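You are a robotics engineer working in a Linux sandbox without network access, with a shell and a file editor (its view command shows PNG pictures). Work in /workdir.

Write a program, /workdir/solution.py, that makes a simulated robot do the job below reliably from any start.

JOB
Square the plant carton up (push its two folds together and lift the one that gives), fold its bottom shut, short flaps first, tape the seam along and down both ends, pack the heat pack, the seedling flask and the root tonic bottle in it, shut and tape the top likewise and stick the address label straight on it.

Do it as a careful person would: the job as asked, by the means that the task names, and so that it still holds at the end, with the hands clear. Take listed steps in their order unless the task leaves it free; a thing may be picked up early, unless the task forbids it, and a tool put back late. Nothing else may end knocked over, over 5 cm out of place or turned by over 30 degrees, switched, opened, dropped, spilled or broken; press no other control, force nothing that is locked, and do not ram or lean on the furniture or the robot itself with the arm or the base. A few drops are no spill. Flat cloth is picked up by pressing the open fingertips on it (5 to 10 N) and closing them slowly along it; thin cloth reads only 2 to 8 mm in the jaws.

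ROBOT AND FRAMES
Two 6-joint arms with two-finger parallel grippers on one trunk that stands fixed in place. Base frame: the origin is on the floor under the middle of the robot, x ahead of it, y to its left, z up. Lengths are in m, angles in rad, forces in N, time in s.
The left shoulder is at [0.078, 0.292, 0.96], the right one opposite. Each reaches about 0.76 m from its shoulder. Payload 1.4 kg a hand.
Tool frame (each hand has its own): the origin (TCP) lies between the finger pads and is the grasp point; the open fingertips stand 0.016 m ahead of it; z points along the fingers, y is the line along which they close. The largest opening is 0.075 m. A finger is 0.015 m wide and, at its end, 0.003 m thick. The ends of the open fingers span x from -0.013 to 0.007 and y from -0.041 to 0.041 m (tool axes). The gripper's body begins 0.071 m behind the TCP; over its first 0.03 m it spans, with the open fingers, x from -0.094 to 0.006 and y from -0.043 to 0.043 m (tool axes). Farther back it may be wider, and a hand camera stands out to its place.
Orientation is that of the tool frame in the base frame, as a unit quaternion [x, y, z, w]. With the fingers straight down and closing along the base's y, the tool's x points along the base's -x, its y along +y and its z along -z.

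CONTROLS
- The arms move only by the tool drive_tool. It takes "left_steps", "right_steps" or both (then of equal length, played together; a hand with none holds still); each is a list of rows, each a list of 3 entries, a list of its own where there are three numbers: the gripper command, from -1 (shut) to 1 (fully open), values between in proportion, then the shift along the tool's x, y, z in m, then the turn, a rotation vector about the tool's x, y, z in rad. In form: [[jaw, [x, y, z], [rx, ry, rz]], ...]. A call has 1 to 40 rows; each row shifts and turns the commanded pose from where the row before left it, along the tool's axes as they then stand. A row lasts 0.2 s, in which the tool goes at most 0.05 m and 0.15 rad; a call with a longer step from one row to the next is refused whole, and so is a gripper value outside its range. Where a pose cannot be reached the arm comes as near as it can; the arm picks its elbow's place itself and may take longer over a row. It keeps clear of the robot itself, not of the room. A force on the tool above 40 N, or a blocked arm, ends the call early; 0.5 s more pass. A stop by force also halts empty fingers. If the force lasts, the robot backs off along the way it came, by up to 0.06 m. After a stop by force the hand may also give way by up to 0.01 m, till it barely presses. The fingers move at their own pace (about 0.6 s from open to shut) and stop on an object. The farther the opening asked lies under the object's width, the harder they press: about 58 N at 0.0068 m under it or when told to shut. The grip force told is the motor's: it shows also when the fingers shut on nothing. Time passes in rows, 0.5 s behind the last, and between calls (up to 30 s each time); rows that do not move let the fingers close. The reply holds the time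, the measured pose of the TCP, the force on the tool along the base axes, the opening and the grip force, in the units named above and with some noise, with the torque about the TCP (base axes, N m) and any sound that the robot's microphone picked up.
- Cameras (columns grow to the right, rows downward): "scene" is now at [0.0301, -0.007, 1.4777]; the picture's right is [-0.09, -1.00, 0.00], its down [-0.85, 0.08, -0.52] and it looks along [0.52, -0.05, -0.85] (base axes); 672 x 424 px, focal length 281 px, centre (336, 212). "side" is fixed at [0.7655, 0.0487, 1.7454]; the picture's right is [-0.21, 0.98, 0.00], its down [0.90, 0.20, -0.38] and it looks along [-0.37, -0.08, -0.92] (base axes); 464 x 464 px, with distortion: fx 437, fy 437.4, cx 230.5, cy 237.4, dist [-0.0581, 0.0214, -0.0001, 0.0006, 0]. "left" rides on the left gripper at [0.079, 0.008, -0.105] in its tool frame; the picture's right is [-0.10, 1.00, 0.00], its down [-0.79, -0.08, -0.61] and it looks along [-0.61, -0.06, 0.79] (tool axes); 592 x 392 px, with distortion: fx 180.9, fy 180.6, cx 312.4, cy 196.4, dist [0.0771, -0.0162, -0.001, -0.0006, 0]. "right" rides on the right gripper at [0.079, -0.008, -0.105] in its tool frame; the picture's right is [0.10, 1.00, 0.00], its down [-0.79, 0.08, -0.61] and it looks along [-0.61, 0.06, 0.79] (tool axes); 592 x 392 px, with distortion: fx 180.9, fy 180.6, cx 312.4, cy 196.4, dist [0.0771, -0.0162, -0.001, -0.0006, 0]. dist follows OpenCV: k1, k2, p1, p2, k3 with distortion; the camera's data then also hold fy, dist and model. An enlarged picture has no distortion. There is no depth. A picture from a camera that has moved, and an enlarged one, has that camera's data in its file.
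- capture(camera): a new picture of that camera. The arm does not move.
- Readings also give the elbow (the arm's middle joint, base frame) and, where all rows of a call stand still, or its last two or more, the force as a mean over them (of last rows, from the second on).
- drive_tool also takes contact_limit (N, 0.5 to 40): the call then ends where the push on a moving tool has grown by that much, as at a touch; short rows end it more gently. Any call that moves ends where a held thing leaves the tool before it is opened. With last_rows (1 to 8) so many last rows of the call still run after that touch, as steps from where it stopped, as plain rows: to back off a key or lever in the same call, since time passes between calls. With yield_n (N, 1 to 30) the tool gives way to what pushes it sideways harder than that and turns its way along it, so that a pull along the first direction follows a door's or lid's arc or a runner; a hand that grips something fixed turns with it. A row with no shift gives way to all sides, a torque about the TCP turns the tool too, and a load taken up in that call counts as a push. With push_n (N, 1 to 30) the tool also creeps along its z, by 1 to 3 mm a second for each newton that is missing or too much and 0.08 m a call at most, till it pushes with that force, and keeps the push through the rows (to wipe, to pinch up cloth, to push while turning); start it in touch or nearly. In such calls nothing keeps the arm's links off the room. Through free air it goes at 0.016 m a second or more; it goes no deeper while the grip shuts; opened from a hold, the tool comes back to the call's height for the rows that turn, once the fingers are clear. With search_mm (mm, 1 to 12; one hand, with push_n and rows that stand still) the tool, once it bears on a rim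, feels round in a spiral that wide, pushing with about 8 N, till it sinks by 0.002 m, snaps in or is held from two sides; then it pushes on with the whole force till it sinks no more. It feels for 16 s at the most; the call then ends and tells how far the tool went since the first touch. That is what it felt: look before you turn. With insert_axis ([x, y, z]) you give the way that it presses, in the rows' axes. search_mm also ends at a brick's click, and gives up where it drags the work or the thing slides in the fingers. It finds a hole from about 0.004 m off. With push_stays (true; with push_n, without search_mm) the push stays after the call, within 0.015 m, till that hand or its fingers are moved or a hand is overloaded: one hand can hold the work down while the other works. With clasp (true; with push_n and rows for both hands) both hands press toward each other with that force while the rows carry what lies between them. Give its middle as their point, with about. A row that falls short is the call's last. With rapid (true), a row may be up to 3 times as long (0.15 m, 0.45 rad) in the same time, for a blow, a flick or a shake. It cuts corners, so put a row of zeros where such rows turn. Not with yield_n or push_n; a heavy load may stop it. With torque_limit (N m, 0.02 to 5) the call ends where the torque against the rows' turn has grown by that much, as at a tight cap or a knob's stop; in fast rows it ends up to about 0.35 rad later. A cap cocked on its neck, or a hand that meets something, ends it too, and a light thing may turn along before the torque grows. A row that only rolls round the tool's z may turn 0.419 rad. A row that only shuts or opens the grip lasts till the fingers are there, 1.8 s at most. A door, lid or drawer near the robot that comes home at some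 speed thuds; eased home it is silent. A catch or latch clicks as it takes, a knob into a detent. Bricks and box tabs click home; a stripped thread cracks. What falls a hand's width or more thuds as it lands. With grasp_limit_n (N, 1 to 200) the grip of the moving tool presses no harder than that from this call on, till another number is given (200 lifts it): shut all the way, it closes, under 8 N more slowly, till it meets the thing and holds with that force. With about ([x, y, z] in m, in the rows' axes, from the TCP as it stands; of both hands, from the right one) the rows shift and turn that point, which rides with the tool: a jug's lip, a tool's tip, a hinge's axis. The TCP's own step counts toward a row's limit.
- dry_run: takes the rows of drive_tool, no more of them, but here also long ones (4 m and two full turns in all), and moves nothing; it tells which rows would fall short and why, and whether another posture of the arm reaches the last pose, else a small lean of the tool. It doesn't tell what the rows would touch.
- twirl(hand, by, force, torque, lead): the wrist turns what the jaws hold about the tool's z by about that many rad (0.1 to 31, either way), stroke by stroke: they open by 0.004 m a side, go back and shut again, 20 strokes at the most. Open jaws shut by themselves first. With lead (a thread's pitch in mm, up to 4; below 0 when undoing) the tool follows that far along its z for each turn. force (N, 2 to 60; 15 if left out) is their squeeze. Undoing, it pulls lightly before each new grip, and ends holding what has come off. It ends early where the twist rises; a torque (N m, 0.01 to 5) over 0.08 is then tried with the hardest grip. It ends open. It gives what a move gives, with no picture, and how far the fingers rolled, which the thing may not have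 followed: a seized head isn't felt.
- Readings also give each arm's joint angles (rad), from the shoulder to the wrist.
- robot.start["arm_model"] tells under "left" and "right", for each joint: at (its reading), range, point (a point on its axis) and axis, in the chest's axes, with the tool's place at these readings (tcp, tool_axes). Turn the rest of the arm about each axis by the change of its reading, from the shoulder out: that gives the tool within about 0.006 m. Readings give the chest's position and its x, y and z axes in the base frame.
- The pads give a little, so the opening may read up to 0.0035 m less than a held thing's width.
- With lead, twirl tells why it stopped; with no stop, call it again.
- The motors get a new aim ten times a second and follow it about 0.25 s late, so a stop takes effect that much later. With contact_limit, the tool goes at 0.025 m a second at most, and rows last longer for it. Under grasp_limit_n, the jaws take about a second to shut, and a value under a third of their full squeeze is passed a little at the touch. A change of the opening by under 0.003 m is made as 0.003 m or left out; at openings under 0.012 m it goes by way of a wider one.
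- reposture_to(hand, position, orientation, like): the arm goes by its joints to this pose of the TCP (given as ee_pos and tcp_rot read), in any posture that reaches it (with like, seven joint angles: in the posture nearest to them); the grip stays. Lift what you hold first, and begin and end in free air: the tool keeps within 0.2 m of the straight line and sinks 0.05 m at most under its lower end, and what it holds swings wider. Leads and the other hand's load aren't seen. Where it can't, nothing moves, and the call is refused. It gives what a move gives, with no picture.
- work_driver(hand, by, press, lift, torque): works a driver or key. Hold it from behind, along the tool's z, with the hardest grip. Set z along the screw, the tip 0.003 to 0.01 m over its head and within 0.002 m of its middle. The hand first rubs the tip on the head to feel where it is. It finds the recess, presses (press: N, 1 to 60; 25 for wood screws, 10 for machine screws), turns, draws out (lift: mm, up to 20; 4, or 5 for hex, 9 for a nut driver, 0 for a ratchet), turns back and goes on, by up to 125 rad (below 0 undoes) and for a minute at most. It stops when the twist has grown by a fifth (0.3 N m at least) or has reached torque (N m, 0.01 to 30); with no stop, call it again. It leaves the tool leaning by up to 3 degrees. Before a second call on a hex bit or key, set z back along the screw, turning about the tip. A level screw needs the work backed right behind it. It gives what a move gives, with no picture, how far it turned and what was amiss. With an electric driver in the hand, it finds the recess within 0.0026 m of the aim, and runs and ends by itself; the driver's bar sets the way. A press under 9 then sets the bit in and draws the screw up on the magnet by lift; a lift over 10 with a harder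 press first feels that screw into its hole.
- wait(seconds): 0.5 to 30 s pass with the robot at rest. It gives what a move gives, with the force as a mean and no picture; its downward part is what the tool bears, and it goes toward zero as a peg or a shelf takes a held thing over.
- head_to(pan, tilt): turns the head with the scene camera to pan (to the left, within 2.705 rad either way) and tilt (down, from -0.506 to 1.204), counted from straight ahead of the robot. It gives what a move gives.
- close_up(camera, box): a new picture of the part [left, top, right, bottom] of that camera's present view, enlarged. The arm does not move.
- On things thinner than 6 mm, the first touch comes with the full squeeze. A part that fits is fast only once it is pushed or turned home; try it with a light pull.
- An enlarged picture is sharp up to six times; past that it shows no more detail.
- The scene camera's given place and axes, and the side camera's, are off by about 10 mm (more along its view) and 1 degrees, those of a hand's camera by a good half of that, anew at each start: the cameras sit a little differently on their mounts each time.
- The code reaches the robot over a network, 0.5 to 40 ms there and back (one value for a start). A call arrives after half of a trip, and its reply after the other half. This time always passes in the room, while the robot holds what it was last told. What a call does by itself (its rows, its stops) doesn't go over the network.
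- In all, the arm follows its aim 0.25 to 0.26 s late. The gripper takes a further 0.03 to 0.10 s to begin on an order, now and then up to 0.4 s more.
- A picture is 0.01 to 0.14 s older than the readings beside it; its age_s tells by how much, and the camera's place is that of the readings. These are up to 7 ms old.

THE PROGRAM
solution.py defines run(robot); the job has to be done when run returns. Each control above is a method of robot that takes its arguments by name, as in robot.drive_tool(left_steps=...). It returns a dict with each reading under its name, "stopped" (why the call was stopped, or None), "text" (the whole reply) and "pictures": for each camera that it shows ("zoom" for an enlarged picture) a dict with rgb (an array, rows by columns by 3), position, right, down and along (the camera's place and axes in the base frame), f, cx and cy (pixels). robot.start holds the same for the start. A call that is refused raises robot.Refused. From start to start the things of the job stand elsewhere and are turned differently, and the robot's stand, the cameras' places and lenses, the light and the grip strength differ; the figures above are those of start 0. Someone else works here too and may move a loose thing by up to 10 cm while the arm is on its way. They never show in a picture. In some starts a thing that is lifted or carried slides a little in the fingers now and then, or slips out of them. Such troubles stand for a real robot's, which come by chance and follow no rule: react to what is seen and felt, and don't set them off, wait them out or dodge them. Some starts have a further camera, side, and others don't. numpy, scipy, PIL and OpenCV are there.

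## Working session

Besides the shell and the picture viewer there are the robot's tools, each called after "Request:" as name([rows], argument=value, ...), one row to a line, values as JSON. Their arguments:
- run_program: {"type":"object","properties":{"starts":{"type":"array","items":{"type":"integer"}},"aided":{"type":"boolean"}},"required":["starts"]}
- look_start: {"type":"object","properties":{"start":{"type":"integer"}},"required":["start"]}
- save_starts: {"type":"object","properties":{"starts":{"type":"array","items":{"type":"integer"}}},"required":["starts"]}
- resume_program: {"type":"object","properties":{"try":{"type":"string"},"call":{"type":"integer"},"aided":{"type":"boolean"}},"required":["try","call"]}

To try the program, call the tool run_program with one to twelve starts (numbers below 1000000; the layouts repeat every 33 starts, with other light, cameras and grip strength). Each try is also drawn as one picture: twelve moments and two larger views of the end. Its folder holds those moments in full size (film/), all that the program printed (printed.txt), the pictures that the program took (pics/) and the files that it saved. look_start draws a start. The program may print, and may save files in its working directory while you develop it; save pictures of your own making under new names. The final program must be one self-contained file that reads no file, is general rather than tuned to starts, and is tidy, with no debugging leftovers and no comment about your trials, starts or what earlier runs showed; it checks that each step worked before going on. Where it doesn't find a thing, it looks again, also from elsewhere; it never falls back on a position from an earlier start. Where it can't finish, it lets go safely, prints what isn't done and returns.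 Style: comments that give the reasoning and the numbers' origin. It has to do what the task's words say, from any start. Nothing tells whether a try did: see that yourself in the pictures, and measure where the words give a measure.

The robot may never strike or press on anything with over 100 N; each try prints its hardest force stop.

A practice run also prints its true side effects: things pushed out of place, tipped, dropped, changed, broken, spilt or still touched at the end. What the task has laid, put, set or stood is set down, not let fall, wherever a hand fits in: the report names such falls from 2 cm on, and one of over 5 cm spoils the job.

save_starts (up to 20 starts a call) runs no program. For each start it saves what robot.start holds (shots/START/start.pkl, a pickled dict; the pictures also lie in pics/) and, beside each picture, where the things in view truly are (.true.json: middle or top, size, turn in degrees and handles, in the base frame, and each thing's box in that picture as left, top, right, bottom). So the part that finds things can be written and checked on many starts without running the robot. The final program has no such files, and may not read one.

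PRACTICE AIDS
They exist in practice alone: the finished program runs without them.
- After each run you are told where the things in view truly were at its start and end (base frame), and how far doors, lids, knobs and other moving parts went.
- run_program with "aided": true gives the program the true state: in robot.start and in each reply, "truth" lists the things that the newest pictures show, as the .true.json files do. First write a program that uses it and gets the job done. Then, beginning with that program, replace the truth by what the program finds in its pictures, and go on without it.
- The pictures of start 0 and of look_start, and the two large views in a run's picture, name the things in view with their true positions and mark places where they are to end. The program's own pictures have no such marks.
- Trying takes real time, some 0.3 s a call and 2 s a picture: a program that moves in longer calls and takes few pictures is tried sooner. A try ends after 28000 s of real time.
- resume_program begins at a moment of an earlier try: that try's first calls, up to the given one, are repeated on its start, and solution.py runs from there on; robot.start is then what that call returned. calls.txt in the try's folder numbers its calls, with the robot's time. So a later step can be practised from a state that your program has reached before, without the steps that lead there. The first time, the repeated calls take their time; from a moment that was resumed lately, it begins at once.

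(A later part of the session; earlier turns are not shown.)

```bash
cd /workdir && cat src/x_job.py src/m_label.py exp/all.py
```

```text
# ------------------------------------------------------------- the whole job

class Job(Labelling):
    def __init__(self, robot):
        self.rig = Rig(robot)
        self.eyes = Eyes(self.rig)
        Room.__init__(self, self.rig)
        self.gun_home, self.free_up_to, self.taped, self.label_is_down = None, math.inf, set(), False

    def prepare(self):
        rig = self.rig
        rig.call("head_to", pan=0.1, tilt=1.0)
        rig.play({arm: arm.arc(PARK[arm.hand]) for arm in rig.arms})
        if not any(calibrate(rig, self.eyes) for _ in range(3)):
            raise Failed("the cameras cannot be matched to the flat carton")
        self.set_carton(lying(flat_pose(*see_flat(self.eyes)[0]), FLAT_ANGLE))
        self.set_table(*find_table(self.eyes.look()))
        for name in PARTS:
            self.search(name)

    def draw_back(self, arm):
        """Take the push off, let go of the carton and rise clear of it."""
        arm.restart()
        if arm.load and arm.opening() < 0.006:
            self.lost(arm)
        if apart(arm.aim, PARK[arm.hand])[0] < 0.03:
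            return
        arm.move(arm.aim)
        if arm.load is None:
            arm.grip(max(arm.jaw, jaw_for(arm.opening() + 0.012)))
            arm.move(lean_in(arm, arm.aim @ pose((0, 0, -0.035))), step=0.012)
        for _ in range(10):
            if min(t.gap(self.balls(arm)) for t in self.things.values()) > 0.02:
                break
            arm.move(lean_in(arm, shifted(arm.aim, 0.025 * UP)))

    def recover(self):
        """After a mishap: draw the hands back, put down what is held, and look at everything again."""
        for arm in self.rig.arms:
            self.draw_back(arm)
        self.park(self.rig.right)
        if self.rig.left.load == "gun":
            self.lay_gun(*self.taken)
        elif self.rig.left.load:
            self.set_down(self.rig.left.load, *self.taken, 0.06)
        self.look_round()

    def do(self, step, has_worked):
        """Every step starts from what is seen, so after a mishap it can simply be begun again."""
        mishap = None
        for _ in range(7):
            try:
                if mishap:
                    self.recover()
                if not has_worked():
                    step()
                    self.look_round()
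                if has_worked():
                    return
                raise Mishap("it did not work")
            except (Mishap, self.rig.robot.Refused) as error:
                mishap = error
                note("MISHAP", str(error)[:150])
                if DEBUG: DEBUG("mishap")
        raise Failed(str(mishap))

    def gun_is_ready(self):
        G = self.places["gun"]
        return G[1, 3] > self.bench_edge and self.rig.left.margin(G @ WORK_GRIP) > 0.02

    def gun_is_home(self):
        d, a = apart(self.places["gun"], self.gun_home)
        return d < 0.025 and a < rad(12)

    def make_room(self):
        flat = self.carton.as_flat()
        y = self.flat_goal(vec(*flat[:2, 3], yaw_of(flat)))[1]
        note("room", y, self.bench_edge - y)
        self.free_up_to = min(y + FLAT_HALF[1] + 0.125, self.bench_edge - 0.16)
        if not self.clear_table(self.free_up_to):
            self.lay_flat_carton()
            if not self.clear_table(self.free_up_to):
                raise Failed("an item cannot be reached")

    def tape(self):
        if not self.gun_is_ready():
            self.carry_gun(self.crosswise())
        if self.is_untaped():
            self.bring_carton(TAPING_SPOT, TAPING_HEADING, 0.015, rad(5))
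        self.take_gun(WORK_GRIP)
        self.tape_seam()
        self.lay_gun(*self.taken)

    def closing(self, end, name):
        def folded(flap):
            return self.carton.flaps[end][flap] > 0

        return [("fold the %s's short flaps in" % name, self.fold_short_flaps, lambda: folded(RIGHT)),
                ("crease the %s's far flap" % name, self.crease_far_flap, lambda: folded(FRONT) or folded(BACK)),
                ("crease the %s's near flap" % name, self.crease_near_flap, lambda: folded(FRONT) and folded(BACK)),
                ("shut and tape the " + name, self.tape, lambda: all((end, stretch) in self.taped for stretch in STRETCHES))]

    def steps(self):
        """What is to be done, how, and the test that it has worked."""
        return [("lay the tape gun ready", lambda: self.carry_gun(self.crosswise()), self.gun_is_ready),
                ("make room", self.make_room, lambda: not self.in_the_way(self.free_up_to)),
                ("square the carton up", self.square_up, lambda: self.carton.angle > rad(86)),
                ("stand it bottom up", lambda: self.turn_carton(0, FOLDING_SPOT), lambda: self.carton.T[2, 2] < -0.9),
                *self.closing(BOTTOM, "bottom"),
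                ("tip it on end", lambda: self.turn_carton(1, TIPPING_SPOT), lambda: self.carton.T[2, 2] > -0.5),
                ("stand it upright", lambda: self.right_carton(self.spot(PACKING_SPOT), PACKING_HEADING), lambda: self.carton.T[2, 2] > 0.9),
                *(("pack the " + name, partial(self.pack, name), lambda name=name: name not in self.places) for name in PACKING),
                *self.closing(TOP, "top"),
                ("put the tape gun back", lambda: self.carry_gun(self.gun_home), self.gun_is_home),
                ("stick the label on", self.stick_label, lambda: "label" not in self.places),
                ("press it down", self.press_label, lambda: self.label_is_down)]


# ------------------------------------------------------------------ the label
# It overhangs its feeder by 0.024 m, sticks at a touch, and bends across its length in thirds. The leaflet shows
# it at mid-length of one long flap, which it all but fills.

LABEL_BEND, LABEL_HELD = 0.038, 0.013       # from its free end to the first bend, and to the fingertips
LABEL_PLACE = pose((0, 0.036, 0))           # in the seam's frame


def label_grip(slope, skew, roll):
    """In the label's frame: the tool that holds its end bent up by slope, the fingers askew by skew."""
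    bend = pose((LABEL_BEND - HALF["label"][0], 0, 0), rot(EY, slope))
    return bend @ tip_pose(vec(LABEL_HELD - LABEL_BEND, 0, 0), pointing(skew, 0, roll), TIP_MIDDLE)


def laying_way(skew, roll):
    """In the label's final frame: its far end touches first, and the hand tips up as it sinks, to keep off the carton."""
    steep = math.asin(0.47 / math.cos(skew))
    return [tip_pose(vec(-0.04 - 0.004 * s, 0, z), rot(EY, rad(10) + s * (steep - rad(10))) @ pointing(skew, 0, roll), TIP_MIDDLE)
            for s, z in ((0, 0.06), (0, 0.04), (0.35, 0.025), (0.75, 0.014), (1, 0.011))]


class Labelling(Packing):
    """The right hand takes the label by its free end, lays it on, and presses it down."""

    def label_way(self, slope, skew, roll):
        """To look from, to come in level with the jaws round the label's end, and to hold it."""
        L, grip = self.places["label"], label_grip(slope, skew, roll)
        level = tip_pose(vec(LABEL_HELD - 0.003 - HALF["label"][0], 0, 0.002), grip[:3, :3], TIP_MIDDLE)
        return [L @ T for T in (shifted(level, (-0.03, 0, 0.025)), shifted(level, (-0.03, 0, 0)), level, grip)]

    def plan_label(self, goal):
        arm, best = self.rig.right, (-1.0, None)
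        for hold in [np.radians((slope, skew, roll)) for skew in (0, 15, -15, 30, -30) for slope in (25, 35, 15, 45, 5, 55) for roll in (90, -90)]:
            room = min(*(self.gap(arm, T, ("arm", "label"), 0.03) for T in self.label_way(*hold)),
                       *(self.gap(arm, goal @ T, ("arm", "label", "carton"), 0.0) for T in laying_way(*hold[1:])))
            best = max(best, (min(room, 0.008), hold), key=lambda b: b[0])
            if room >= 0.008:
                break
        note("label plan", best[0], np.degrees(best[1]))
        return best[1]

    def stick_label(self):
        arm, goal = self.rig.right, seam_frame(self.carton) @ LABEL_PLACE
        arm.jaw, arm.push_at = jaw_for(0.03), TIP_MIDDLE
        self.reach_for("label", arm, lambda: self.label_way(*self.plan_label(goal))[::3])
        hold = self.plan_label(goal)
        way, back = self.label_way(*hold), -self.places["label"][:3, 0]
        self.travel(arm, way[0])
        arm.move(way[1])
        arm.settle()
        self.lifted("label")
        arm.move(way[2], step=0.008)
        arm.jaw = jaw_for(0.012)
        arm.move(way[3], step=0.005)
        arm.grip(SHUT, 10)
        arm.move(shifted(way[3], 0.01 * UP + 0.015 * back), shifted(way[3], 0.1 * UP + 0.04 * back), step=0.008)
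        self.held["right"] = placed_balls(inv(label_grip(*hold) @ pose()), np.array([(x, y, -0.3 * (x + 0.02), 0.01) for x in (0, 0.055) for y in (-0.03, 0.03)]))
        way = [goal @ T for T in laying_way(*hold[1:])]
        self.travel(arm, shifted(way[0], 0.03 * UP))
        arm.move(way[0])
        arm.settle()
        if DEBUG: DEBUG("hover")
        arm.move(*way[1:], step=0.005)
        arm.grip(jaw_for(0.008))
        self.held["right"] = np.zeros((0, 4))
        back = -goal[:3, 0]
        arm.move(shifted(way[-1], 0.03 * back), step=0.005)
        arm.move_by(0.03 * back + 0.04 * UP)

    def press_label(self):
        """Dab it down all over; a stroke would drag the light carton along."""
        arm, goal = self.rig.right, seam_frame(self.carton) @ LABEL_PLACE
        for opening in (0.0, 0.046):
            arm.jaw, arm.push_at = jaw_for(opening), FINGER_EDGE
            spots = [goal @ hold_pose(x, 0, 55) for x in np.linspace(0.048, -0.048, 6)]
            self.travel(arm, shifted(spots[0], 0.025 * UP))
            self.rig.play({arm: [shifted(T, z * UP) for T in spots for z in (0.015, 0.004, 0, 0, 0, 0.004, 0.015)]},
                          {arm: [-force * UP for _ in spots for force in (0, 0, 4, 7, 7, 2, 0)]})
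        arm.move_by(0.03 * UP)
        self.label_is_down = True
def main(w):
    global DEBUG
    DEBUG=lambda tag: (snap(w.rig,tag,(0.46,0.15,0.8),0.3,('scene',)),tt(w)) if tag=='mishap' else tgun(w) if tag=='grip' else (snap(w.rig,tag,w.rig.left.aim[:3,3],0.1,('scene',)),tt(w)) if tag in('nudge','nudged','pinned') else (snap(w.rig,tag,w.rig.right.aim[:3,3],0.1,('scene','right')),tt(w)) if tag=='hover' else None
    if not hasattr(w,'next'):
        w.prepare();w.next=0;tt(w);ckpt(w,'0')
    steps=w.steps()
    while w.next<min(len(steps),LAST):
        log('=====',w.next,steps[w.next][0],'cpu %.0f'%_time.process_time())
        try: w.do(*steps[w.next][1:]);w.next+=1
        finally: snap(w.rig,'step%d'%w.next,(0.46,0.12,0.8),0.27,('scene',));tt(w)
        ckpt(w,str(w.next))
def tgun(w):
    if not aided(w): return
    t=truth(w.rig).get('green tape gun')
    log('   G',t and {k:t[k] for k in t if k in('centre','handles','yaw','tilt')},'tool',w.rig.left.read()[:3,3])
LAST=99
```

```bash
cd /workdir && ./mk exp/all.py 96 2 42
```

```text
resume try runs/096_start42 call 207
```

Request:
resume_program(try="runs/096_start42", call=207, aided=true)

```text
start 42: the program ran to its end; ended at 558 s after 182 calls; force stops 0; side effects: none; picture: runs/098_start42/film.png
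truly, at the start (base frame, m): heat pack middle [0.669, 0.316, 0.751], turned 94.0 degrees; plant carton inside top [0.473, 0.146, 0.818], turned -100.0 degrees; seedling flask middle [0.428, 0.324, 0.779], turned -92.0 degrees; root tonic bottle middle [0.517, 0.32, 0.781], turned -118.0 degrees; address label middle [0.461, -0.188, 0.815], turned -124.0 degrees; plant carton back bottom flap middle [0.403, 0.007, 0.751], turned to 0.0 degrees (shut 90.0, open 0.0); plant carton left bottom flap middle [0.44, 0.188, 0.748], turned to 0.0 degrees (shut 90.0, open 0.0); plant carton front bottom flap middle [0.43, 0.154, 0.742], turned to 0.0 degrees (shut 90.0, open 0.0); plant carton back wall middle [0.495, -0.01, 0.751], turned to 178.0 degrees (shut 90.0, open 0.0); label feeder middle [0.482, -0.202, 0.777], turned -124.0 degrees; plant carton left wall middle [0.529, 0.172, 0.748], turned to 2.0 degrees (shut 90.0, open 0.0); plant carton back top flap middle [0.587, -0.027, 0.751], turned to 0.0 degrees (shut 90.0, open 0.0); green tape gun middle [0.52, 0.478, 0.769], turned -2.0 degrees; plant carton left top flap middle [0.617, 0.155, 0.748], turned to 0.0 degrees (shut 90.0, open 0.0); plant carton front top flap middle [0.614, 0.12, 0.742], turned to 0.0 degrees (shut 90.0, open 0.0)
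truly, at the end (base frame, m): plant carton middle [0.551, 0.179, 0.742], turned -73.0 degrees; heat pack middle [0.552, 0.486, 0.751], turned -159.0 degrees; plant carton inside top [0.503, 0.165, 0.818], turned -73.0 degrees; seedling flask middle [0.338, 0.488, 0.779], turned -51.0 degrees; root tonic bottle middle [0.418, 0.489, 0.781], turned -88.0 degrees; address label middle [0.461, -0.188, 0.815], turned -124.0 degrees; green tape gun middle [0.25, 0.726, 0.769], turned -19.0 degrees; parts block middle [0.408, -0.72, 0.748], turned -90.0 degrees; level float middle [0.408, -0.763, 0.789], turned -90.0 degrees; pot deck middle [0.518, -0.495, 0.754], turned -2.0 degrees
truly, parts that move: plant carton back bottom flap turns from 90 (shut) to 0 (open) degrees: 0 at the start, -5.5 to 0.7 on the way, 0.7 at the end; plant carton left bottom flap turns from 90 (shut) to 0 (open) degrees: 0 at the start, 0 to 1.7 on the way, 0.9 at the end; plant carton front bottom flap turns from 90 (shut) to 0 (open) degrees: 0 at the start, -0.1 to 2 on the way, 0 at the end; plant carton back wall turns from 90 (shut) to 0 (open) degrees: 178 at the start, 81.9 to 178 on the way, 162.4 at the end; plant carton left wall turns from 90 (shut) to 0 (open) degrees: 2 at the start, 2 to 98.1 on the way, 17.6 at the end; plant carton back top flap turns from 90 (shut) to 0 (open) degrees: 0 at the start, -0.5 to 0 on the way, -0.5 at the end; plant carton left top flap turns from 90 (shut) to 0 (open) degrees: 0 at the start, 0 to 0 on the way, 0 at the end; plant carton front top flap turns from 90 (shut) to 0 (open) degrees: 0 at the start, 0 to 0.1 on the way, 0.1 at the end
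EXC <run_path>.Failed: the hands find no room at the carton
```

```bash
cd /workdir; ./lg 098 42 "" 60 220; ls runs/098_start42/*.png; cat src/h_hold.py
```

```text
runs/098_start42/film.png
runs/098_start42/s_247_pinned.png
runs/098_start42/s_329_pinned.png
runs/098_start42/s_356_mishap.png
runs/098_start42/s_389_step2.png


# ------------------------------------------- watching the carton and sliding it

SHORT_FLAPS, LONG_FLAPS = (RIGHT, LEFT), (FRONT, BACK)
# Where the arms' reach and their joints' ranges serve each part of the work best.
FOLDING_SPOT, TAPING_SPOT, TIPPING_SPOT, PACKING_SPOT = vec(0.48, 0.0), vec(0.445, 0.03), vec(0.50, 0.0), vec(0.46, 0.01)
TAPING_HEADING = rad(30)        # of the seam: the gun arm passes on its left, the holding arm on its right
STAND_OFF = pose((0, 0, -0.04))         # in the tool's frame: from where a flap is approached
DEBUG = None


def level_frame(carton, axis=0):
    """At the carton's middle: y along this one of its axes, to the robot's left; z up."""
    u = unit(carton.T[:3, axis] * (1, 1, 0))
    u *= np.sign(u[1])
    return pose(carton.T[:3, 3], np.column_stack([np.cross(u, UP), u, UP]))


def heading_of(carton, axis=0):
    return math.atan2(*level_frame(carton, axis)[1::-1, 1])


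def with_flaps(carton, flaps, angle):
    """The carton with these of its upper flaps folded in by angle."""
    other = copy.copy(carton)
    other.flaps = {end: f.copy() for end, f in carton.flaps.items()}
    other.flaps[carton.upper_end()][list(flaps)] = angle
    return other


def level_axis(carton):
    """Its length, unless that stands upright."""
    return int(abs(carton.T[2, 0]) > 0.5)


def slid(carton, xy, heading, count):
    """The carton on its way over the table to xy and this heading, the first state left out."""
    shift, turn = np.asarray(xy) - carton.T[:2, 3], wrap(2 * (heading - heading_of(carton, level_axis(carton)))) / 2
    return [carton.changed(s * shift, s * turn) for s in np.arange(1, count + 1) / count]


def flap_frame(carton, flap, end):
    """At the middle of a flap's crease: z toward its free edge, x toward its inner face."""
    a, b = carton.hinges()[[flap, (flap + 1) % 4]]
    inward = unit(np.cross(b - a, UP))
    return carton.T @ pose((a + b) / 2 - BOARD / 2 * inward + end * (HEIGHT / 2 - BOARD * (flap % 2)) * UP,
                           np.column_stack([inward, np.cross(end * UP, inward), end * UP]) @ rot(EY, carton.flaps[end][flap]))


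def flap_grips(depth, flap):
    """Tool poses in a flap's frame that pinch it this far under its edge, the fingers coming from above or from one end."""
    return [pose((0, -side * along, FLAP - depth), pointing(side * math.pi / 2, rad(slope), roll))
            for along, slopes in ((0, (60, 45, 80)), (0.05, (60, 45, 80, 30)), (0.095, (45, 30, 22, 15)), (0.104, (22, 15, 8)))
            for slope in slopes for side in (-1, 1) for roll in (math.pi, 0) if along < 0.06 or flap in LONG_FLAPS]


class Handling(Looking):
    """The carton's state is kept as a model, which is fitted to a picture after every move."""

    alarm_at = np.eye(4)

    def set_carton(self, carton, *or_else):
        """The state that the carton should be in, and those that it is in if the last move failed."""
        self.carton, self.or_else = carton, or_else
        self.things["carton"] = carton.hull()

    def see_carton(self, shear=False):
        """Find the carton near where it should be, or failing that farther off. Returns how far off it was."""
        guesses = (self.carton, *self.or_else)
        for far in (False, True):
            view = self.eyes.close(np.vstack([c.plates().reshape(-1, 3) for c in guesses]), margin=0.45 if far else 0.2)
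            hidden = self.hiding()
            if self.carton.T[2, 2] > 0.9:       # what is packed in it or stuck on it is no card
                hidden = np.vstack([hidden, vec(*(self.carton.T[:3, 3] + RIM * UP), 0.04)])
            fits = [fit_carton(view, hidden, guess, shear, far) for guess in guesses]
            carton, fill, _ = max(fits, key=lambda fit: fit[2])
            off = np.abs(carton.plates() - self.carton.plates()).max()
            note("carton", far, carton.T[:3, 3], math.degrees(carton.angle), [int(f[2]) for f in fits], "fill %.3f off %.4f" % (fill, off))
            if fill > 0.8 and (far or off < 0.04):
                self.set_carton(carton)
                return off
        raise Failed("the carton is not to be seen")

    def look_round(self):
        self.park()
        self.see_carton()
        self.survey()

    def check_carton(self):
        """With the hands over the carton, a look is only good enough to tell whether it has been moved.

        If the free look after such an alarm finds it in the same place, the hands misled, and they would again.
        """
        before = self.carton
        if apart(before.T, self.alarm_at)[0] > 0.008:
            try:
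                moved = self.see_carton() > 0.022
            except Failed:
                moved = True
            if moved:
                self.alarm_at = before.T
                raise Mishap("the carton has been moved")
            self.set_carton(before)

    def plan_pinch(self, flap, end, states, depth):
        """The room, the arm and its poses for holding this flap through these states of the carton."""
        frames = [flap_frame(c, flap, end) for c in states]
        ways, best = [[F @ grip for F in frames] for grip in flap_grips(depth, flap)], (-1.0,)
        free = self.carton_room(states[2::2]) + 0.005
        for arm in self.rig.arms:
            i, room = self.best_ways({arm: [[way[0] @ STAND_OFF, *way[::4], way[-1] @ STAND_OFF] for way in ways]},
                                     [states[0], *states[::4], states[-1]], {arm: BOARD}, pinched=(flap, end))
            note("pinch", flap, arm.hand, i, room)
            best = max(best, (min(room, free), arm, ways[i]), key=lambda b: b[0])
        return best

    def pinch_flap(self, arm, T):
        arm.jaw, arm.push_at = jaw_for(0.04), np.zeros(3)
        self.park(self.other(arm))
        self.travel(arm, T @ STAND_OFF)
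        self.check_carton()
        arm.move(T)
        arm.settle(0.002)
        note("pinch", arm.grip(jaw_for(0.0015), 10))
        if arm.opening() < 0.002:
            raise Mishap("the jaws missed the flap")

    def leave_flap(self, arm, carton, opening=0.04):
        """Let go, and draw the whole hand clear of the carton, which stands like this now."""
        arm.grip(jaw_for(opening))
        self.set_carton(carton)
        way = [arm.aim @ STAND_OFF]
        while self.things["carton"].gap(self.balls(arm, way[-1])) < 0.02 and len(way) < 6:
            way.append(lean_in(arm, shifted(way[-1], 0.02 * UP)))
        arm.move(*way, step=0.02)

    def spot(self, xy):
        """This place, or the nearest to its left at which the carton can turn without touching the feeder."""
        while self.things["feeder"].gap(np.array([(*xy, TABLE + 0.04, math.hypot(END, SIDE_WALL))])) < 0.01:
            xy = xy + vec(0, 0.005)
        return xy

    def plan_slide(self, xy, heading):
        """By an upper flap if the carton stands, else by one of those toward the robot."""
        states, z, best = [self.carton] + slid(self.carton, xy, heading, 12), self.carton.T[:3, 2], (-1.0,)
        end, flaps = (self.carton.upper_end(), LONG_FLAPS) if abs(z[2]) > 0.5 else (BOTTOM if z[0] > 0 else TOP, (RIGHT, LEFT, BACK, FRONT))
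        for flap in sorted(flaps, key=lambda flap: flap_frame(self.carton, flap, end)[0, 3]):
            if best[0] < 0.012 and flap_frame(self.carton, flap, end)[2, 3] > TABLE + 0.03:
                best = max(best, self.plan_pinch(flap, end, states, 0.012), key=lambda b: b[0])
        note("slide", xy, heading, best[0])
        return best

    def slide_carton(self, xy, heading):
        room, arm, way = self.plan_slide(xy, heading)
        if room < 0:
            raise Failed("no hand finds room to slide the carton")
        self.pinch_flap(arm, way[0])
        self.rig.play({arm: through(arm.aim, way[1:], 0.012, 0.06)})
        arm.settle(0.002)
        self.leave_flap(arm, slid(self.carton, xy, heading, 1)[0])

    def with_room(self, plan):
        """plan(carton) gives its room first. If that is short, the carton is slid to where it is not."""
        best, (x, y) = plan(self.carton), self.carton.T[:2, 3]
        most, goal = best[0] + 0.002, None
        for xy in (vec(a, y + s * (0.02 - y)) for s in (1, 0.7, 0.4, 0) for a in (x, 0.50, 0.53, 0.47)):
            if most > 0.007:
                break
            states = slid(self.carton, xy, math.pi / 2, 4)
            if self.carton_room(states[1:]) > 0.008 and (room := plan(states[-1])[0]) > most:
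                if (room := min(room, self.plan_slide(xy, math.pi / 2)[0] + 0.002)) > most:
                    most, goal = room, xy
        note("with room", best[0], most, goal)
        if goal is not None:
            self.slide_carton(goal, math.pi / 2)
            self.park()
            self.see_carton(shear=self.carton.angle < rad(86))
            best = plan(self.carton)
        if best[0] < -0.004:
            raise Failed("the hands find no room at the carton")
        return best./lg: line 3: printf: 098: invalid octal number
ls: cannot access '/workdir/runs/000_start42': No such file or directory
grep: /log.txt: No such file or directory
```

```bash
cd /workdir && ./lg 98 42 "" 70 230 | grep -v "^ *T " | cut -c1-230; ./mont 3 450 runs/098_start42/s_247_pinned.png runs/098_start42/s_329_pinned.png runs/098_start42/s_356_mishap.png runs/098_start42/s_389_step2.png
```

```text
[296] carton False [0.5253 0.1533 0.7461] 2.0 [58583] fill 0.990 off 0.0031
[299] behind [array([0.0003, 0.0003, 0.    ]), array([-0.0048, -0.0044, -0.    ])]
[306] flat [0.5221 0.1545 0.0973] [0.5146 0.1495 0.05  ]
[309] carton False [0.5214 0.1495 0.7461] 2.0 [40025] fill 0.906 off 0.0095
[320] saw 0.01 0.008324343966076375 [0.0003 0.0038 0.0001]
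[321] saw 0.015 0.014318896487976334 [0.0017 0.0027 0.0001]
[322] saw 0.019 0.020201955332429057 [ 0.0004  0.0069 -0.0004]
[324] pinned [-0.1157  0.0004 -0.0021] [ 0.0006  0.007  -0.0003]
[328] flat now [0.5221 0.1545 0.0973] [0.5341 0.1744 0.1371]
   I heat pack [0.552, 0.486, 0.751] y-159 t0; flask [0.338, 0.488, 0.779] y-51 t0; bottle [0.418, 0.489, 0.781] y-88 t0; label [0.461, -0.188, 0.815] y-124 t0;
[346] carton False [0.5333 0.1959 0.7958] 44.23144301358688 [55031] fill 0.944 off 0.0040
[346] overbend [0.5333 0.1959] 0 8 -0.07493522375077985
[346] overbend [0.5333 0.0728] 0 8 0.0034999999999999476
[346] carry 16 1 0.0017203807567912587
[346] carry 21 1 -0.00877961924320873
[346] carry 12 1 0.00787648405173147
[346] pinch 3 left 13 0.00017627018922182494
[346] pinch 3 right 4 0.006318373048943615
[346] pinch 2 left 21 -0.027939550784678135
[346] pinch 2 right 53 -0.013378842130733537
[346] pinch 1 left 23 0.004012301171785774
[346] pinch 1 right 27 0.002531750415149248
[346] slide [0.5333 0.0728] 1.5707963267948966 0.006318373048943615
[346] with room -0.07493522375077985 0.00787648405173147 [0.5333 0.0728]
[346] pinch 3 left 13 0.00017627018922182494
[346] pinch 3 right 4 0.006318373048943615
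[346] pinch 2 left 21 -0.027939550784678135
[346] pinch 2 right 53 -0.013378842130733537
[346] pinch 1 left 23 0.004012301171785774
[346] pinch 1 right 27 0.002531750415149248
[346] slide [0.5333 0.0728] 1.5707963267948966 0.006318373048943615
[349] carton False [0.5333 0.1859 0.7958] 44.23144301358688 [45918] fill 0.898 off 0.0217
[355] pinch 0.0018
[355] MISHAP the jaws missed the flap
   I heat pack [0.552, 0.486, 0.751] y-159 t0; flask [0.338, 0.488, 0.779] y-51 t0; bottle [0.418, 0.489, 0.781] y-88 t0; label [0.461, -0.188, 0.815] y-124 t0; gun [0.156, 0.74, 0.769] y-19 t0;
[365] carton False [0.5383 0.1721 0.7958] 44.23144301358688 [42948] fill 0.861 off 0.0268
[366] see label scene [ 0.455  -0.1875] -33.54859664845482 share 1.00 moved 0.0001
[367] see flask scene [0.3301 0.4872] -1.9345694853876463 share 0.97 moved 0.0000
[368] see bottle scene [0.409  0.4871] -22.519116512812893 share 0.90 moved 0.0001
[369] see heat pack scene [0.5443 0.4858] 22.62018441695074 share 0.83 moved 0.0000
[369] overbend [0.5383 0.1721] 0 8 -0.0583304222211016
[369] overbend [0.5383 0.0656] 0 8 0.0034999999999999476
[369] carry 16 1 0.0017203807567912587
[369] carry 21 1 -0.00877961924320873
[369] carry 12 1 0.009022901674206107
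[369] pinch 3 left 13 0.00017627018922182494
[369] pinch 3 right 4 0.006198049182489174
[369] pinch 2 left 21 -0.023261100749173008
[369] pinch 2 right 53 -0.011205534062750933
[369] pinch 1 left 23 0.004012301171785774
[369] pinch 1 right 27 0.002531750415149248
[369] slide [0.5383 0.0656] 1.5707963267948966 0.006198049182489174
[369] with room -0.0583304222211016 0.008198049182489174 [0.5383 0.0656]
[369] pinch 3 left 13 0.00017627018922182494
[369] pinch 3 right 4 0.006198049182489174
[369] pinch 2 left 21 -0.023261100749173008
[369] pinch 2 right 53 -0.011205534062750933
[369] pinch 1 left 23 0.004012301171785774
[369] pinch 1 right 27 0.002531750415149248
[369] slide [0.5383 0.0656] 1.5707963267948966 0.006198049182489174
[372] carton False [0.5296 0.1734 0.7958] 44.23144301358688 [41156] fill 0.858 off 0.0088
[378] pinch 0.0021
[387] carton False [0.5696 0.1111 0.7618] 14.151158769218654 [50761] fill 0.956 off 0.1079
[388] carton True [0.5708 0.1113 0.7596] 12.360665659434838 [24874] fill 0.959 off 0.1093
[388] overbend [0.5708 0.1113] 27 8 -0.05387802681669926
   I heat pack [0.552, 0.486, 0.751] y-159 t0; flask [0.338, 0.488, 0.779] y-51 t0; bottle [0.418, 0.489, 0.781] y-88 t0; label [0.461, -0.188, 0.815] y-124 t0; gun [0.156, 0.74, 0.769] y-19 t0;
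<run_path>.Failed: the hands find no room at the carton
```

View /tmp/a.png

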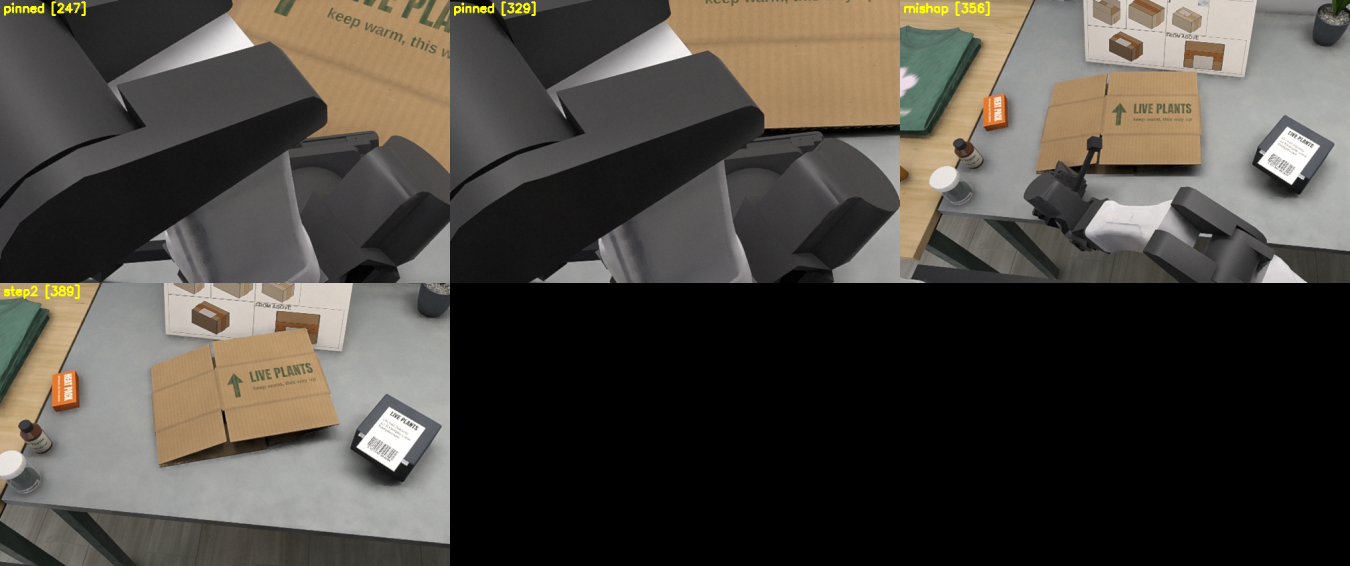

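```bash
cd /workdir && cat lg; grep -v "^   I " runs/098_start42/log.txt | head -40 | cut -c1-250; grep -n "carton" runs/098_start42/log.txt | grep "^[0-9]*: *[TI] " | cut -c1-400 | head
```

```text
#!/bin/bash
# ./lg RUN START [pattern] [n]
f=$(ls -d /workdir/runs/$(printf %03d $1)_start$2)/log.txt
grep -E "${3:-.}" $f | grep -v '^    \|^  File\|^Traceback' | tail -${4:-30} | cut -c1-${5:-200}
===== 2 square the carton up cpu 0
[209] flat [ 0.5009  0.0632 -0.1801] [0.5075 0.1457 0.05  ]
[209] slide flat [0, 0] 0.007163489946148016
[212] carton False [0.504  0.062  0.7461] 2.0 [36326] fill 0.996 off 0.0041
[215] behind [array([-0.003 ,  0.0015,  0.    ]), array([ 0.0006,  0.0016, -0.    ])]
[222] flat [0.5096 0.1404 0.0196] [0.5096 0.1479 0.05  ]
[225] carton False [0.5021 0.1404 0.7461] 2.0 [37064] fill 0.903 off 0.0103
[236] saw 0.01 0.00671731602811768 [0.0028 0.0005 0.0004]
[237] saw 0.015 0.005183093133740718 [ 0.0074 -0.0055  0.0003]
[238] saw 0.019 0.013245985418424451 [ 0.0092 -0.0034  0.0005]
[239] saw 0.022 0.011636041651968349 [ 0.0117 -0.007   0.0003]
[240] saw 0.024 0.021847807532350126 [ 0.0121 -0.0053  0.0004]
[242] pinned [-0.1062  0.0189 -0.0012] [ 0.0117 -0.0055  0.0002]
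[246] flat now [0.5096 0.1404 0.0196] [ 0.5373  0.1227 -0.2403]
   T  [0.567, 0.194, 0.742] -107.0 0 {'Kb': -1.2, 'Kt': -0.0, 'bw': 178.0, 'Fb': -0.1, 'Ft': 0.0, 'Lb': 0.4, 'Lt': 0.0, 'lw': 2.0}
[264] carton False [0.5447 0.1294 0.7437] -0.17278610905191427 [44301] fill 0.948 off 0.1097
[265] carton True [0.545  0.1282 0.7437] -0.17278610905192066 [20961] fill 0.943 off 0.1097
[267] flat [ 0.5423  0.1292 -0.3416] [0.5148 0.1492 0.05  ]
[267] slide flat [0, 1] 0.007163489946148016
[270] carton False [0.5454 0.1268 0.7461] 2.0 [31343] fill 0.998 off 0.0031
[273] behind [array([-0.0048, -0.001 ,  0.    ]), array([-0.0123, -0.001 , -0.    ])]
[280] flat [0.5244 0.1547 0.0866] [0.5144 0.1497 0.05  ]
[280] slide flat [0, 1] 0.007163489946148016
[283] carton False [0.5276 0.1535 0.7461] 2.0 [58176] fill 0.989 off 0.0031
[286] behind [array([-0.0013,  0.0007,  0.    ]), array([-0.0056, -0.0042, -0.    ])]
[293] flat [0.5222 0.1545 0.0969] [0.5147 0.1495 0.05  ]
[293] slide flat [0, 1] 0.007163489946148016
[296] carton False [0.5253 0.1533 0.7461] 2.0 [58583] fill 0.990 off 0.0031
[299] behind [array([0.0003, 0.0003, 0.    ]), array([-0.0048, -0.0044, -0.    ])]
[306] flat [0.5221 0.1545 0.0973] [0.5146 0.1495 0.05  ]
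[309] carton False [0.5214 0.1495 0.7461] 2.0 [40025] fill 0.906 off 0.0095
[320] saw 0.01 0.008324343966076375 [0.0003 0.0038 0.0001]
[321] saw 0.015 0.014318896487976334 [0.0017 0.0027 0.0001]
[322] saw 0.019 0.020201955332429057 [ 0.0004  0.0069 -0.0004]
[324] pinned [-0.1157  0.0004 -0.0021] [ 0.0006  0.007  -0.0003]
[328] flat now [0.5221 0.1545 0.0973] [0.5341 0.1744 0.1371]
   T  [0.532, 0.249, 0.742] -82.0 0 {'Kb': -1.8, 'Kt': 0.0, 'bw': 178.0, 'Fb': -0.1, 'Ft': 0.0, 'Lb': 0.4, 'Lt': 0.0, 'lw': 2.0, 'Rb': -0.1}
[346] carton False [0.5333 0.1959 0.7958] 44.23144301358688 [55031] fill 0.944 off 0.0040
[346] overbend [0.5333 0.1959] 0 8 -0.07493522375077985
[346] overbend [0.5333 0.0728] 0 8 0.0034999999999999476
```

View /workdir/runs/098_start42/film.png

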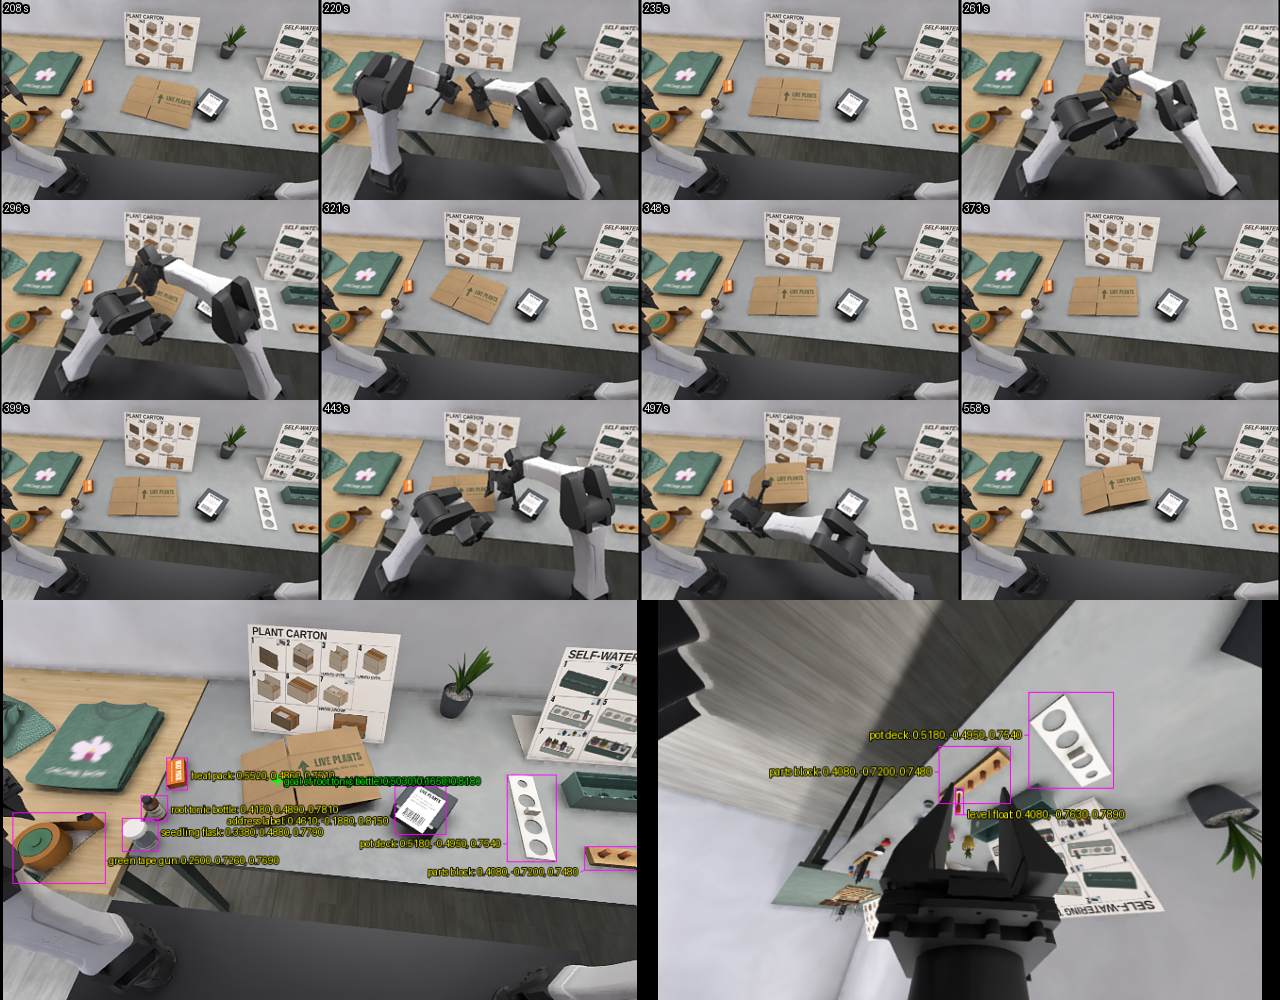

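```bash
cd /workdir && for d in runs/08[5-9]_* runs/09[0-8]_*; do [ -f $d/log.txt ] || continue; r=$(grep -E "pinned|\] carton False" $d/log.txt | awk '/pinned/{p=$0; want=1; next} want&&/carton False/{split(p,a,"pinned "); match($0,/\] [-0-9.e]+ \[/); printf "%s -> %.0f | ", substr(a[2],1,26), substr($0,RSTART+2,RLENGTH-4); want=0}'); [ -n "$r" ] && echo "$(basename $d) $r"; done | cut -c1-220; cat src/g_job.py
```

```text
087_start36 [-0.1185  0.0069 -0.0008] -> 0 | 
087_start37 [-0.1182 -0.0024 -0.0011] -> 0 | 
092_start34 [-0.1201  0.0142 -0.0019] -> 2 | 
092_start36 [-0.1161  0.0126 -0.0013] -> 2 | 
092_start39 [-0.1211  0.0098  0.0004] -> 2 | 
092_start42 [-0.1182  0.0047 -0.0017] -> 2 | 
092_start51 [-0.1067 -0.014   0.004 ] -> 2 | [-0.1198  0.0037 -0.0055] -> 2 | 
092_start53 [-0.1194  0.0112 -0.0031] -> 2 | 
092_start65 [-0.1188  0.0163 -0.0022] -> 2 | 
098_start42 [-0.1062  0.0189 -0.0012]  -> -0 | [-0.1157  0.0004 -0.0021]  -> 44 | 


# ---------------------------------------------------------- moving about safely

class Room:
    """What stands where, and ways for the arms that keep off it."""

    def __init__(self, rig):
        self.rig = rig
        self.things, self.places = {}, {}       # the shapes to keep off, and the loose things' own frames
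        self.held = {hand: np.zeros((0, 4)) for hand in HANDS}      # balls in the tool frame for what a hand carries

    def other(self, arm):
        return self.rig.right if arm is self.rig.left else self.rig.left

    def balls(self, arm, T=None, opening=None):
        T = arm.aim if T is None else T
        opening = max(arm.opening(), (arm.jaw + 1) / 2 * MAX_OPENING) if opening is None else opening
        return np.vstack([placed_balls(T, self.held[arm.hand]), body_balls(arm.hand, T, opening)])

    def beside(self, arm):
        """The other arm, both where it is and where it is told to be: the robot's own check goes by the latter."""
        other = self.other(arm)
        return np.vstack([self.balls(other), body_balls(other.hand, other.told, other.opening())])

    def hiding(self):
        return np.vstack([self.balls(arm, arm.read()) for arm in self.rig.arms])

    def gaps(self, arm, T, skip=(), opening=None, beside=None):
        """The room (m) that the arm has at T: to its joints' ends, the robot's body, the other arm and each thing."""
        balls = self.balls(arm, T, opening)
        gaps = [arm.margin(T) / 8, own_gap(balls) - 0.015]
        if "arm" not in skip:
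            gaps.append(balls_gap(balls, self.beside(arm) if beside is None else beside))
        if "table" not in skip:
            gaps.append((balls[:, 2] - balls[:, 3]).min() - TABLE)
        return vec(*gaps, *(t.gap(balls) for name, t in self.things.items() if name not in skip))

    def gap(self, *args):
        return self.gaps(*args).min()

    def travel(self, arm, T, skip=()):
        """Swing to T, by way of other poses if the direct way comes nearer to anything than its two ends do."""
        if arm.margin(T) < -0.02:
            raise Failed("the %s arm cannot reach where it has to go" % arm.hand)
        start, beside, rng = arm.aim, self.beside(arm), np.random.default_rng(0)
        ends = np.minimum(self.gaps(arm, start, skip), self.gaps(arm, T, skip))
        need = np.minimum(ends - 0.003, np.r_[0.01, 0.015, 0.045, [0.03] * (len(ends) - 3)])
        lifts = [vec(*d) for d in ((0, 0, 0.06), (0, 0, 0.12), (-0.04, 0, 0.2), (-0.04, 0.08 * SIDE[arm.hand], 0.06))]
        routes = [[]] + [[shifted(P, d)] for d in lifts for P in (T, start)]
        routes += [[shifted(start, a), shifted(T, b)] for a in lifts for b in lifts]
        routes += [[shifted(start, d), PARK[arm.hand], shifted(T, d)] for d in lifts]
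        a, b = arm.solve(start)[0], arm.solve(T)[0]
        routes += [[arm.tool_at(q + rng.normal(0, 0.35, 6) - vec(0, 0.2, 0, 0, 0, 0)) for q in middles]
                   for middles in [[(a + b) / 2]] * 40 + [[a, b]] * 80]
        best, way = -1.0, None
        for ways in routes:
            if any(arm.margin(P) < 0.05 for P in ways):
                continue
            path, spare = sum((arm.arc(B, A) for A, B in zip([start] + ways, ways + [T])), []), 0.0
            for P in path:
                spare = min(spare, (self.gaps(arm, P, skip, None, beside) - need).min())
                if spare <= best:
                    break
            if spare > best:
                best, way = spare, path
            if best == 0:
                break
        if best < -0.015:
            raise Failed("the %s arm finds no free way" % arm.hand)
        self.rig.play({arm: way})

    def park(self, *arms):
        for arm in arms or self.rig.arms:
            if apart(arm.aim, PARK[arm.hand])[0] > 0.02:
                self.travel(arm, PARK[arm.hand])
            arm.confirm_told()

    def carton_room(self, states):
        """The least room between the carton, in these states, and the other things."""
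        points = np.vstack([t.shell() for name, t in self.things.items() if name != "carton"] + [vec(9, 0, 0, 0)])
        return min(carton.hull().gap(points) for carton in states)

    def room_on(self, arm, way, cartons, opening, floor, pinched=None):
        """The least room along a way on which the fingertips, and nothing else, touch the carton.

        Near the tips the room is counted in proportion, as an angle. Gives up once it is under floor.
        """
        room = min(arm.margin(T) for T in way) / 8
        depth = (TIP - hand_balls(opening)[:, 2]) / 0.07
        for T, carton in zip(way, cartons):
            if room < floor:
                break
            balls = self.balls(arm, T, opening)[len(self.held[arm.hand]):]
            gaps = carton.gaps(balls)
            if pinched is not None:
                gaps[:FINGER_BALLS] = carton.gaps(balls[:FINGER_BALLS], pinched)
            gaps[:len(depth)] = np.where(depth > 0.2, gaps[:len(depth)] / np.clip(depth, 0.2, 1), 1)
            room = min(room, gaps.min(), self.gap(arm, T, ("arm", "carton"), opening))
        return room

    def best_ways(self, options, cartons, openings, enough=0.02, pinched=None):
        """Of each arm's ways (a pose for each of these states of the carton) the one, or the pair, with most room.

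        The options come in the order of preference. Returns the index for each arm, and the room.
        """
        ranked = []
        for arm, ways in options.items():
            rooms, opening = [], openings[arm]
            for way in ways:
                rooms.append(min(enough, self.room_on(arm, way, cartons, opening, max(rooms, default=-1) - 0.012, pinched)))
                if rooms.count(enough) == 12:
                    break
            ranked.append([(i, rooms[i], [self.balls(arm, T, opening) for T in ways[i]])
                           for i in sorted(range(len(rooms)), key=lambda i: -rooms[i])[:12]])
        if len(ranked) == 1:
            return ranked[0][0][:2]
        best = (None, None, -1.0)
        for i, room_i, balls_i in ranked[0]:
            for k, room_k, balls_k in ranked[1]:
                if min(room_i, room_k) > best[2]:
                    room = min(room_i, room_k, min(map(balls_gap, balls_i, balls_k)) - 0.015)
                    best = max(best, (i, k, room), key=lambda b: b[2])
        return best
```

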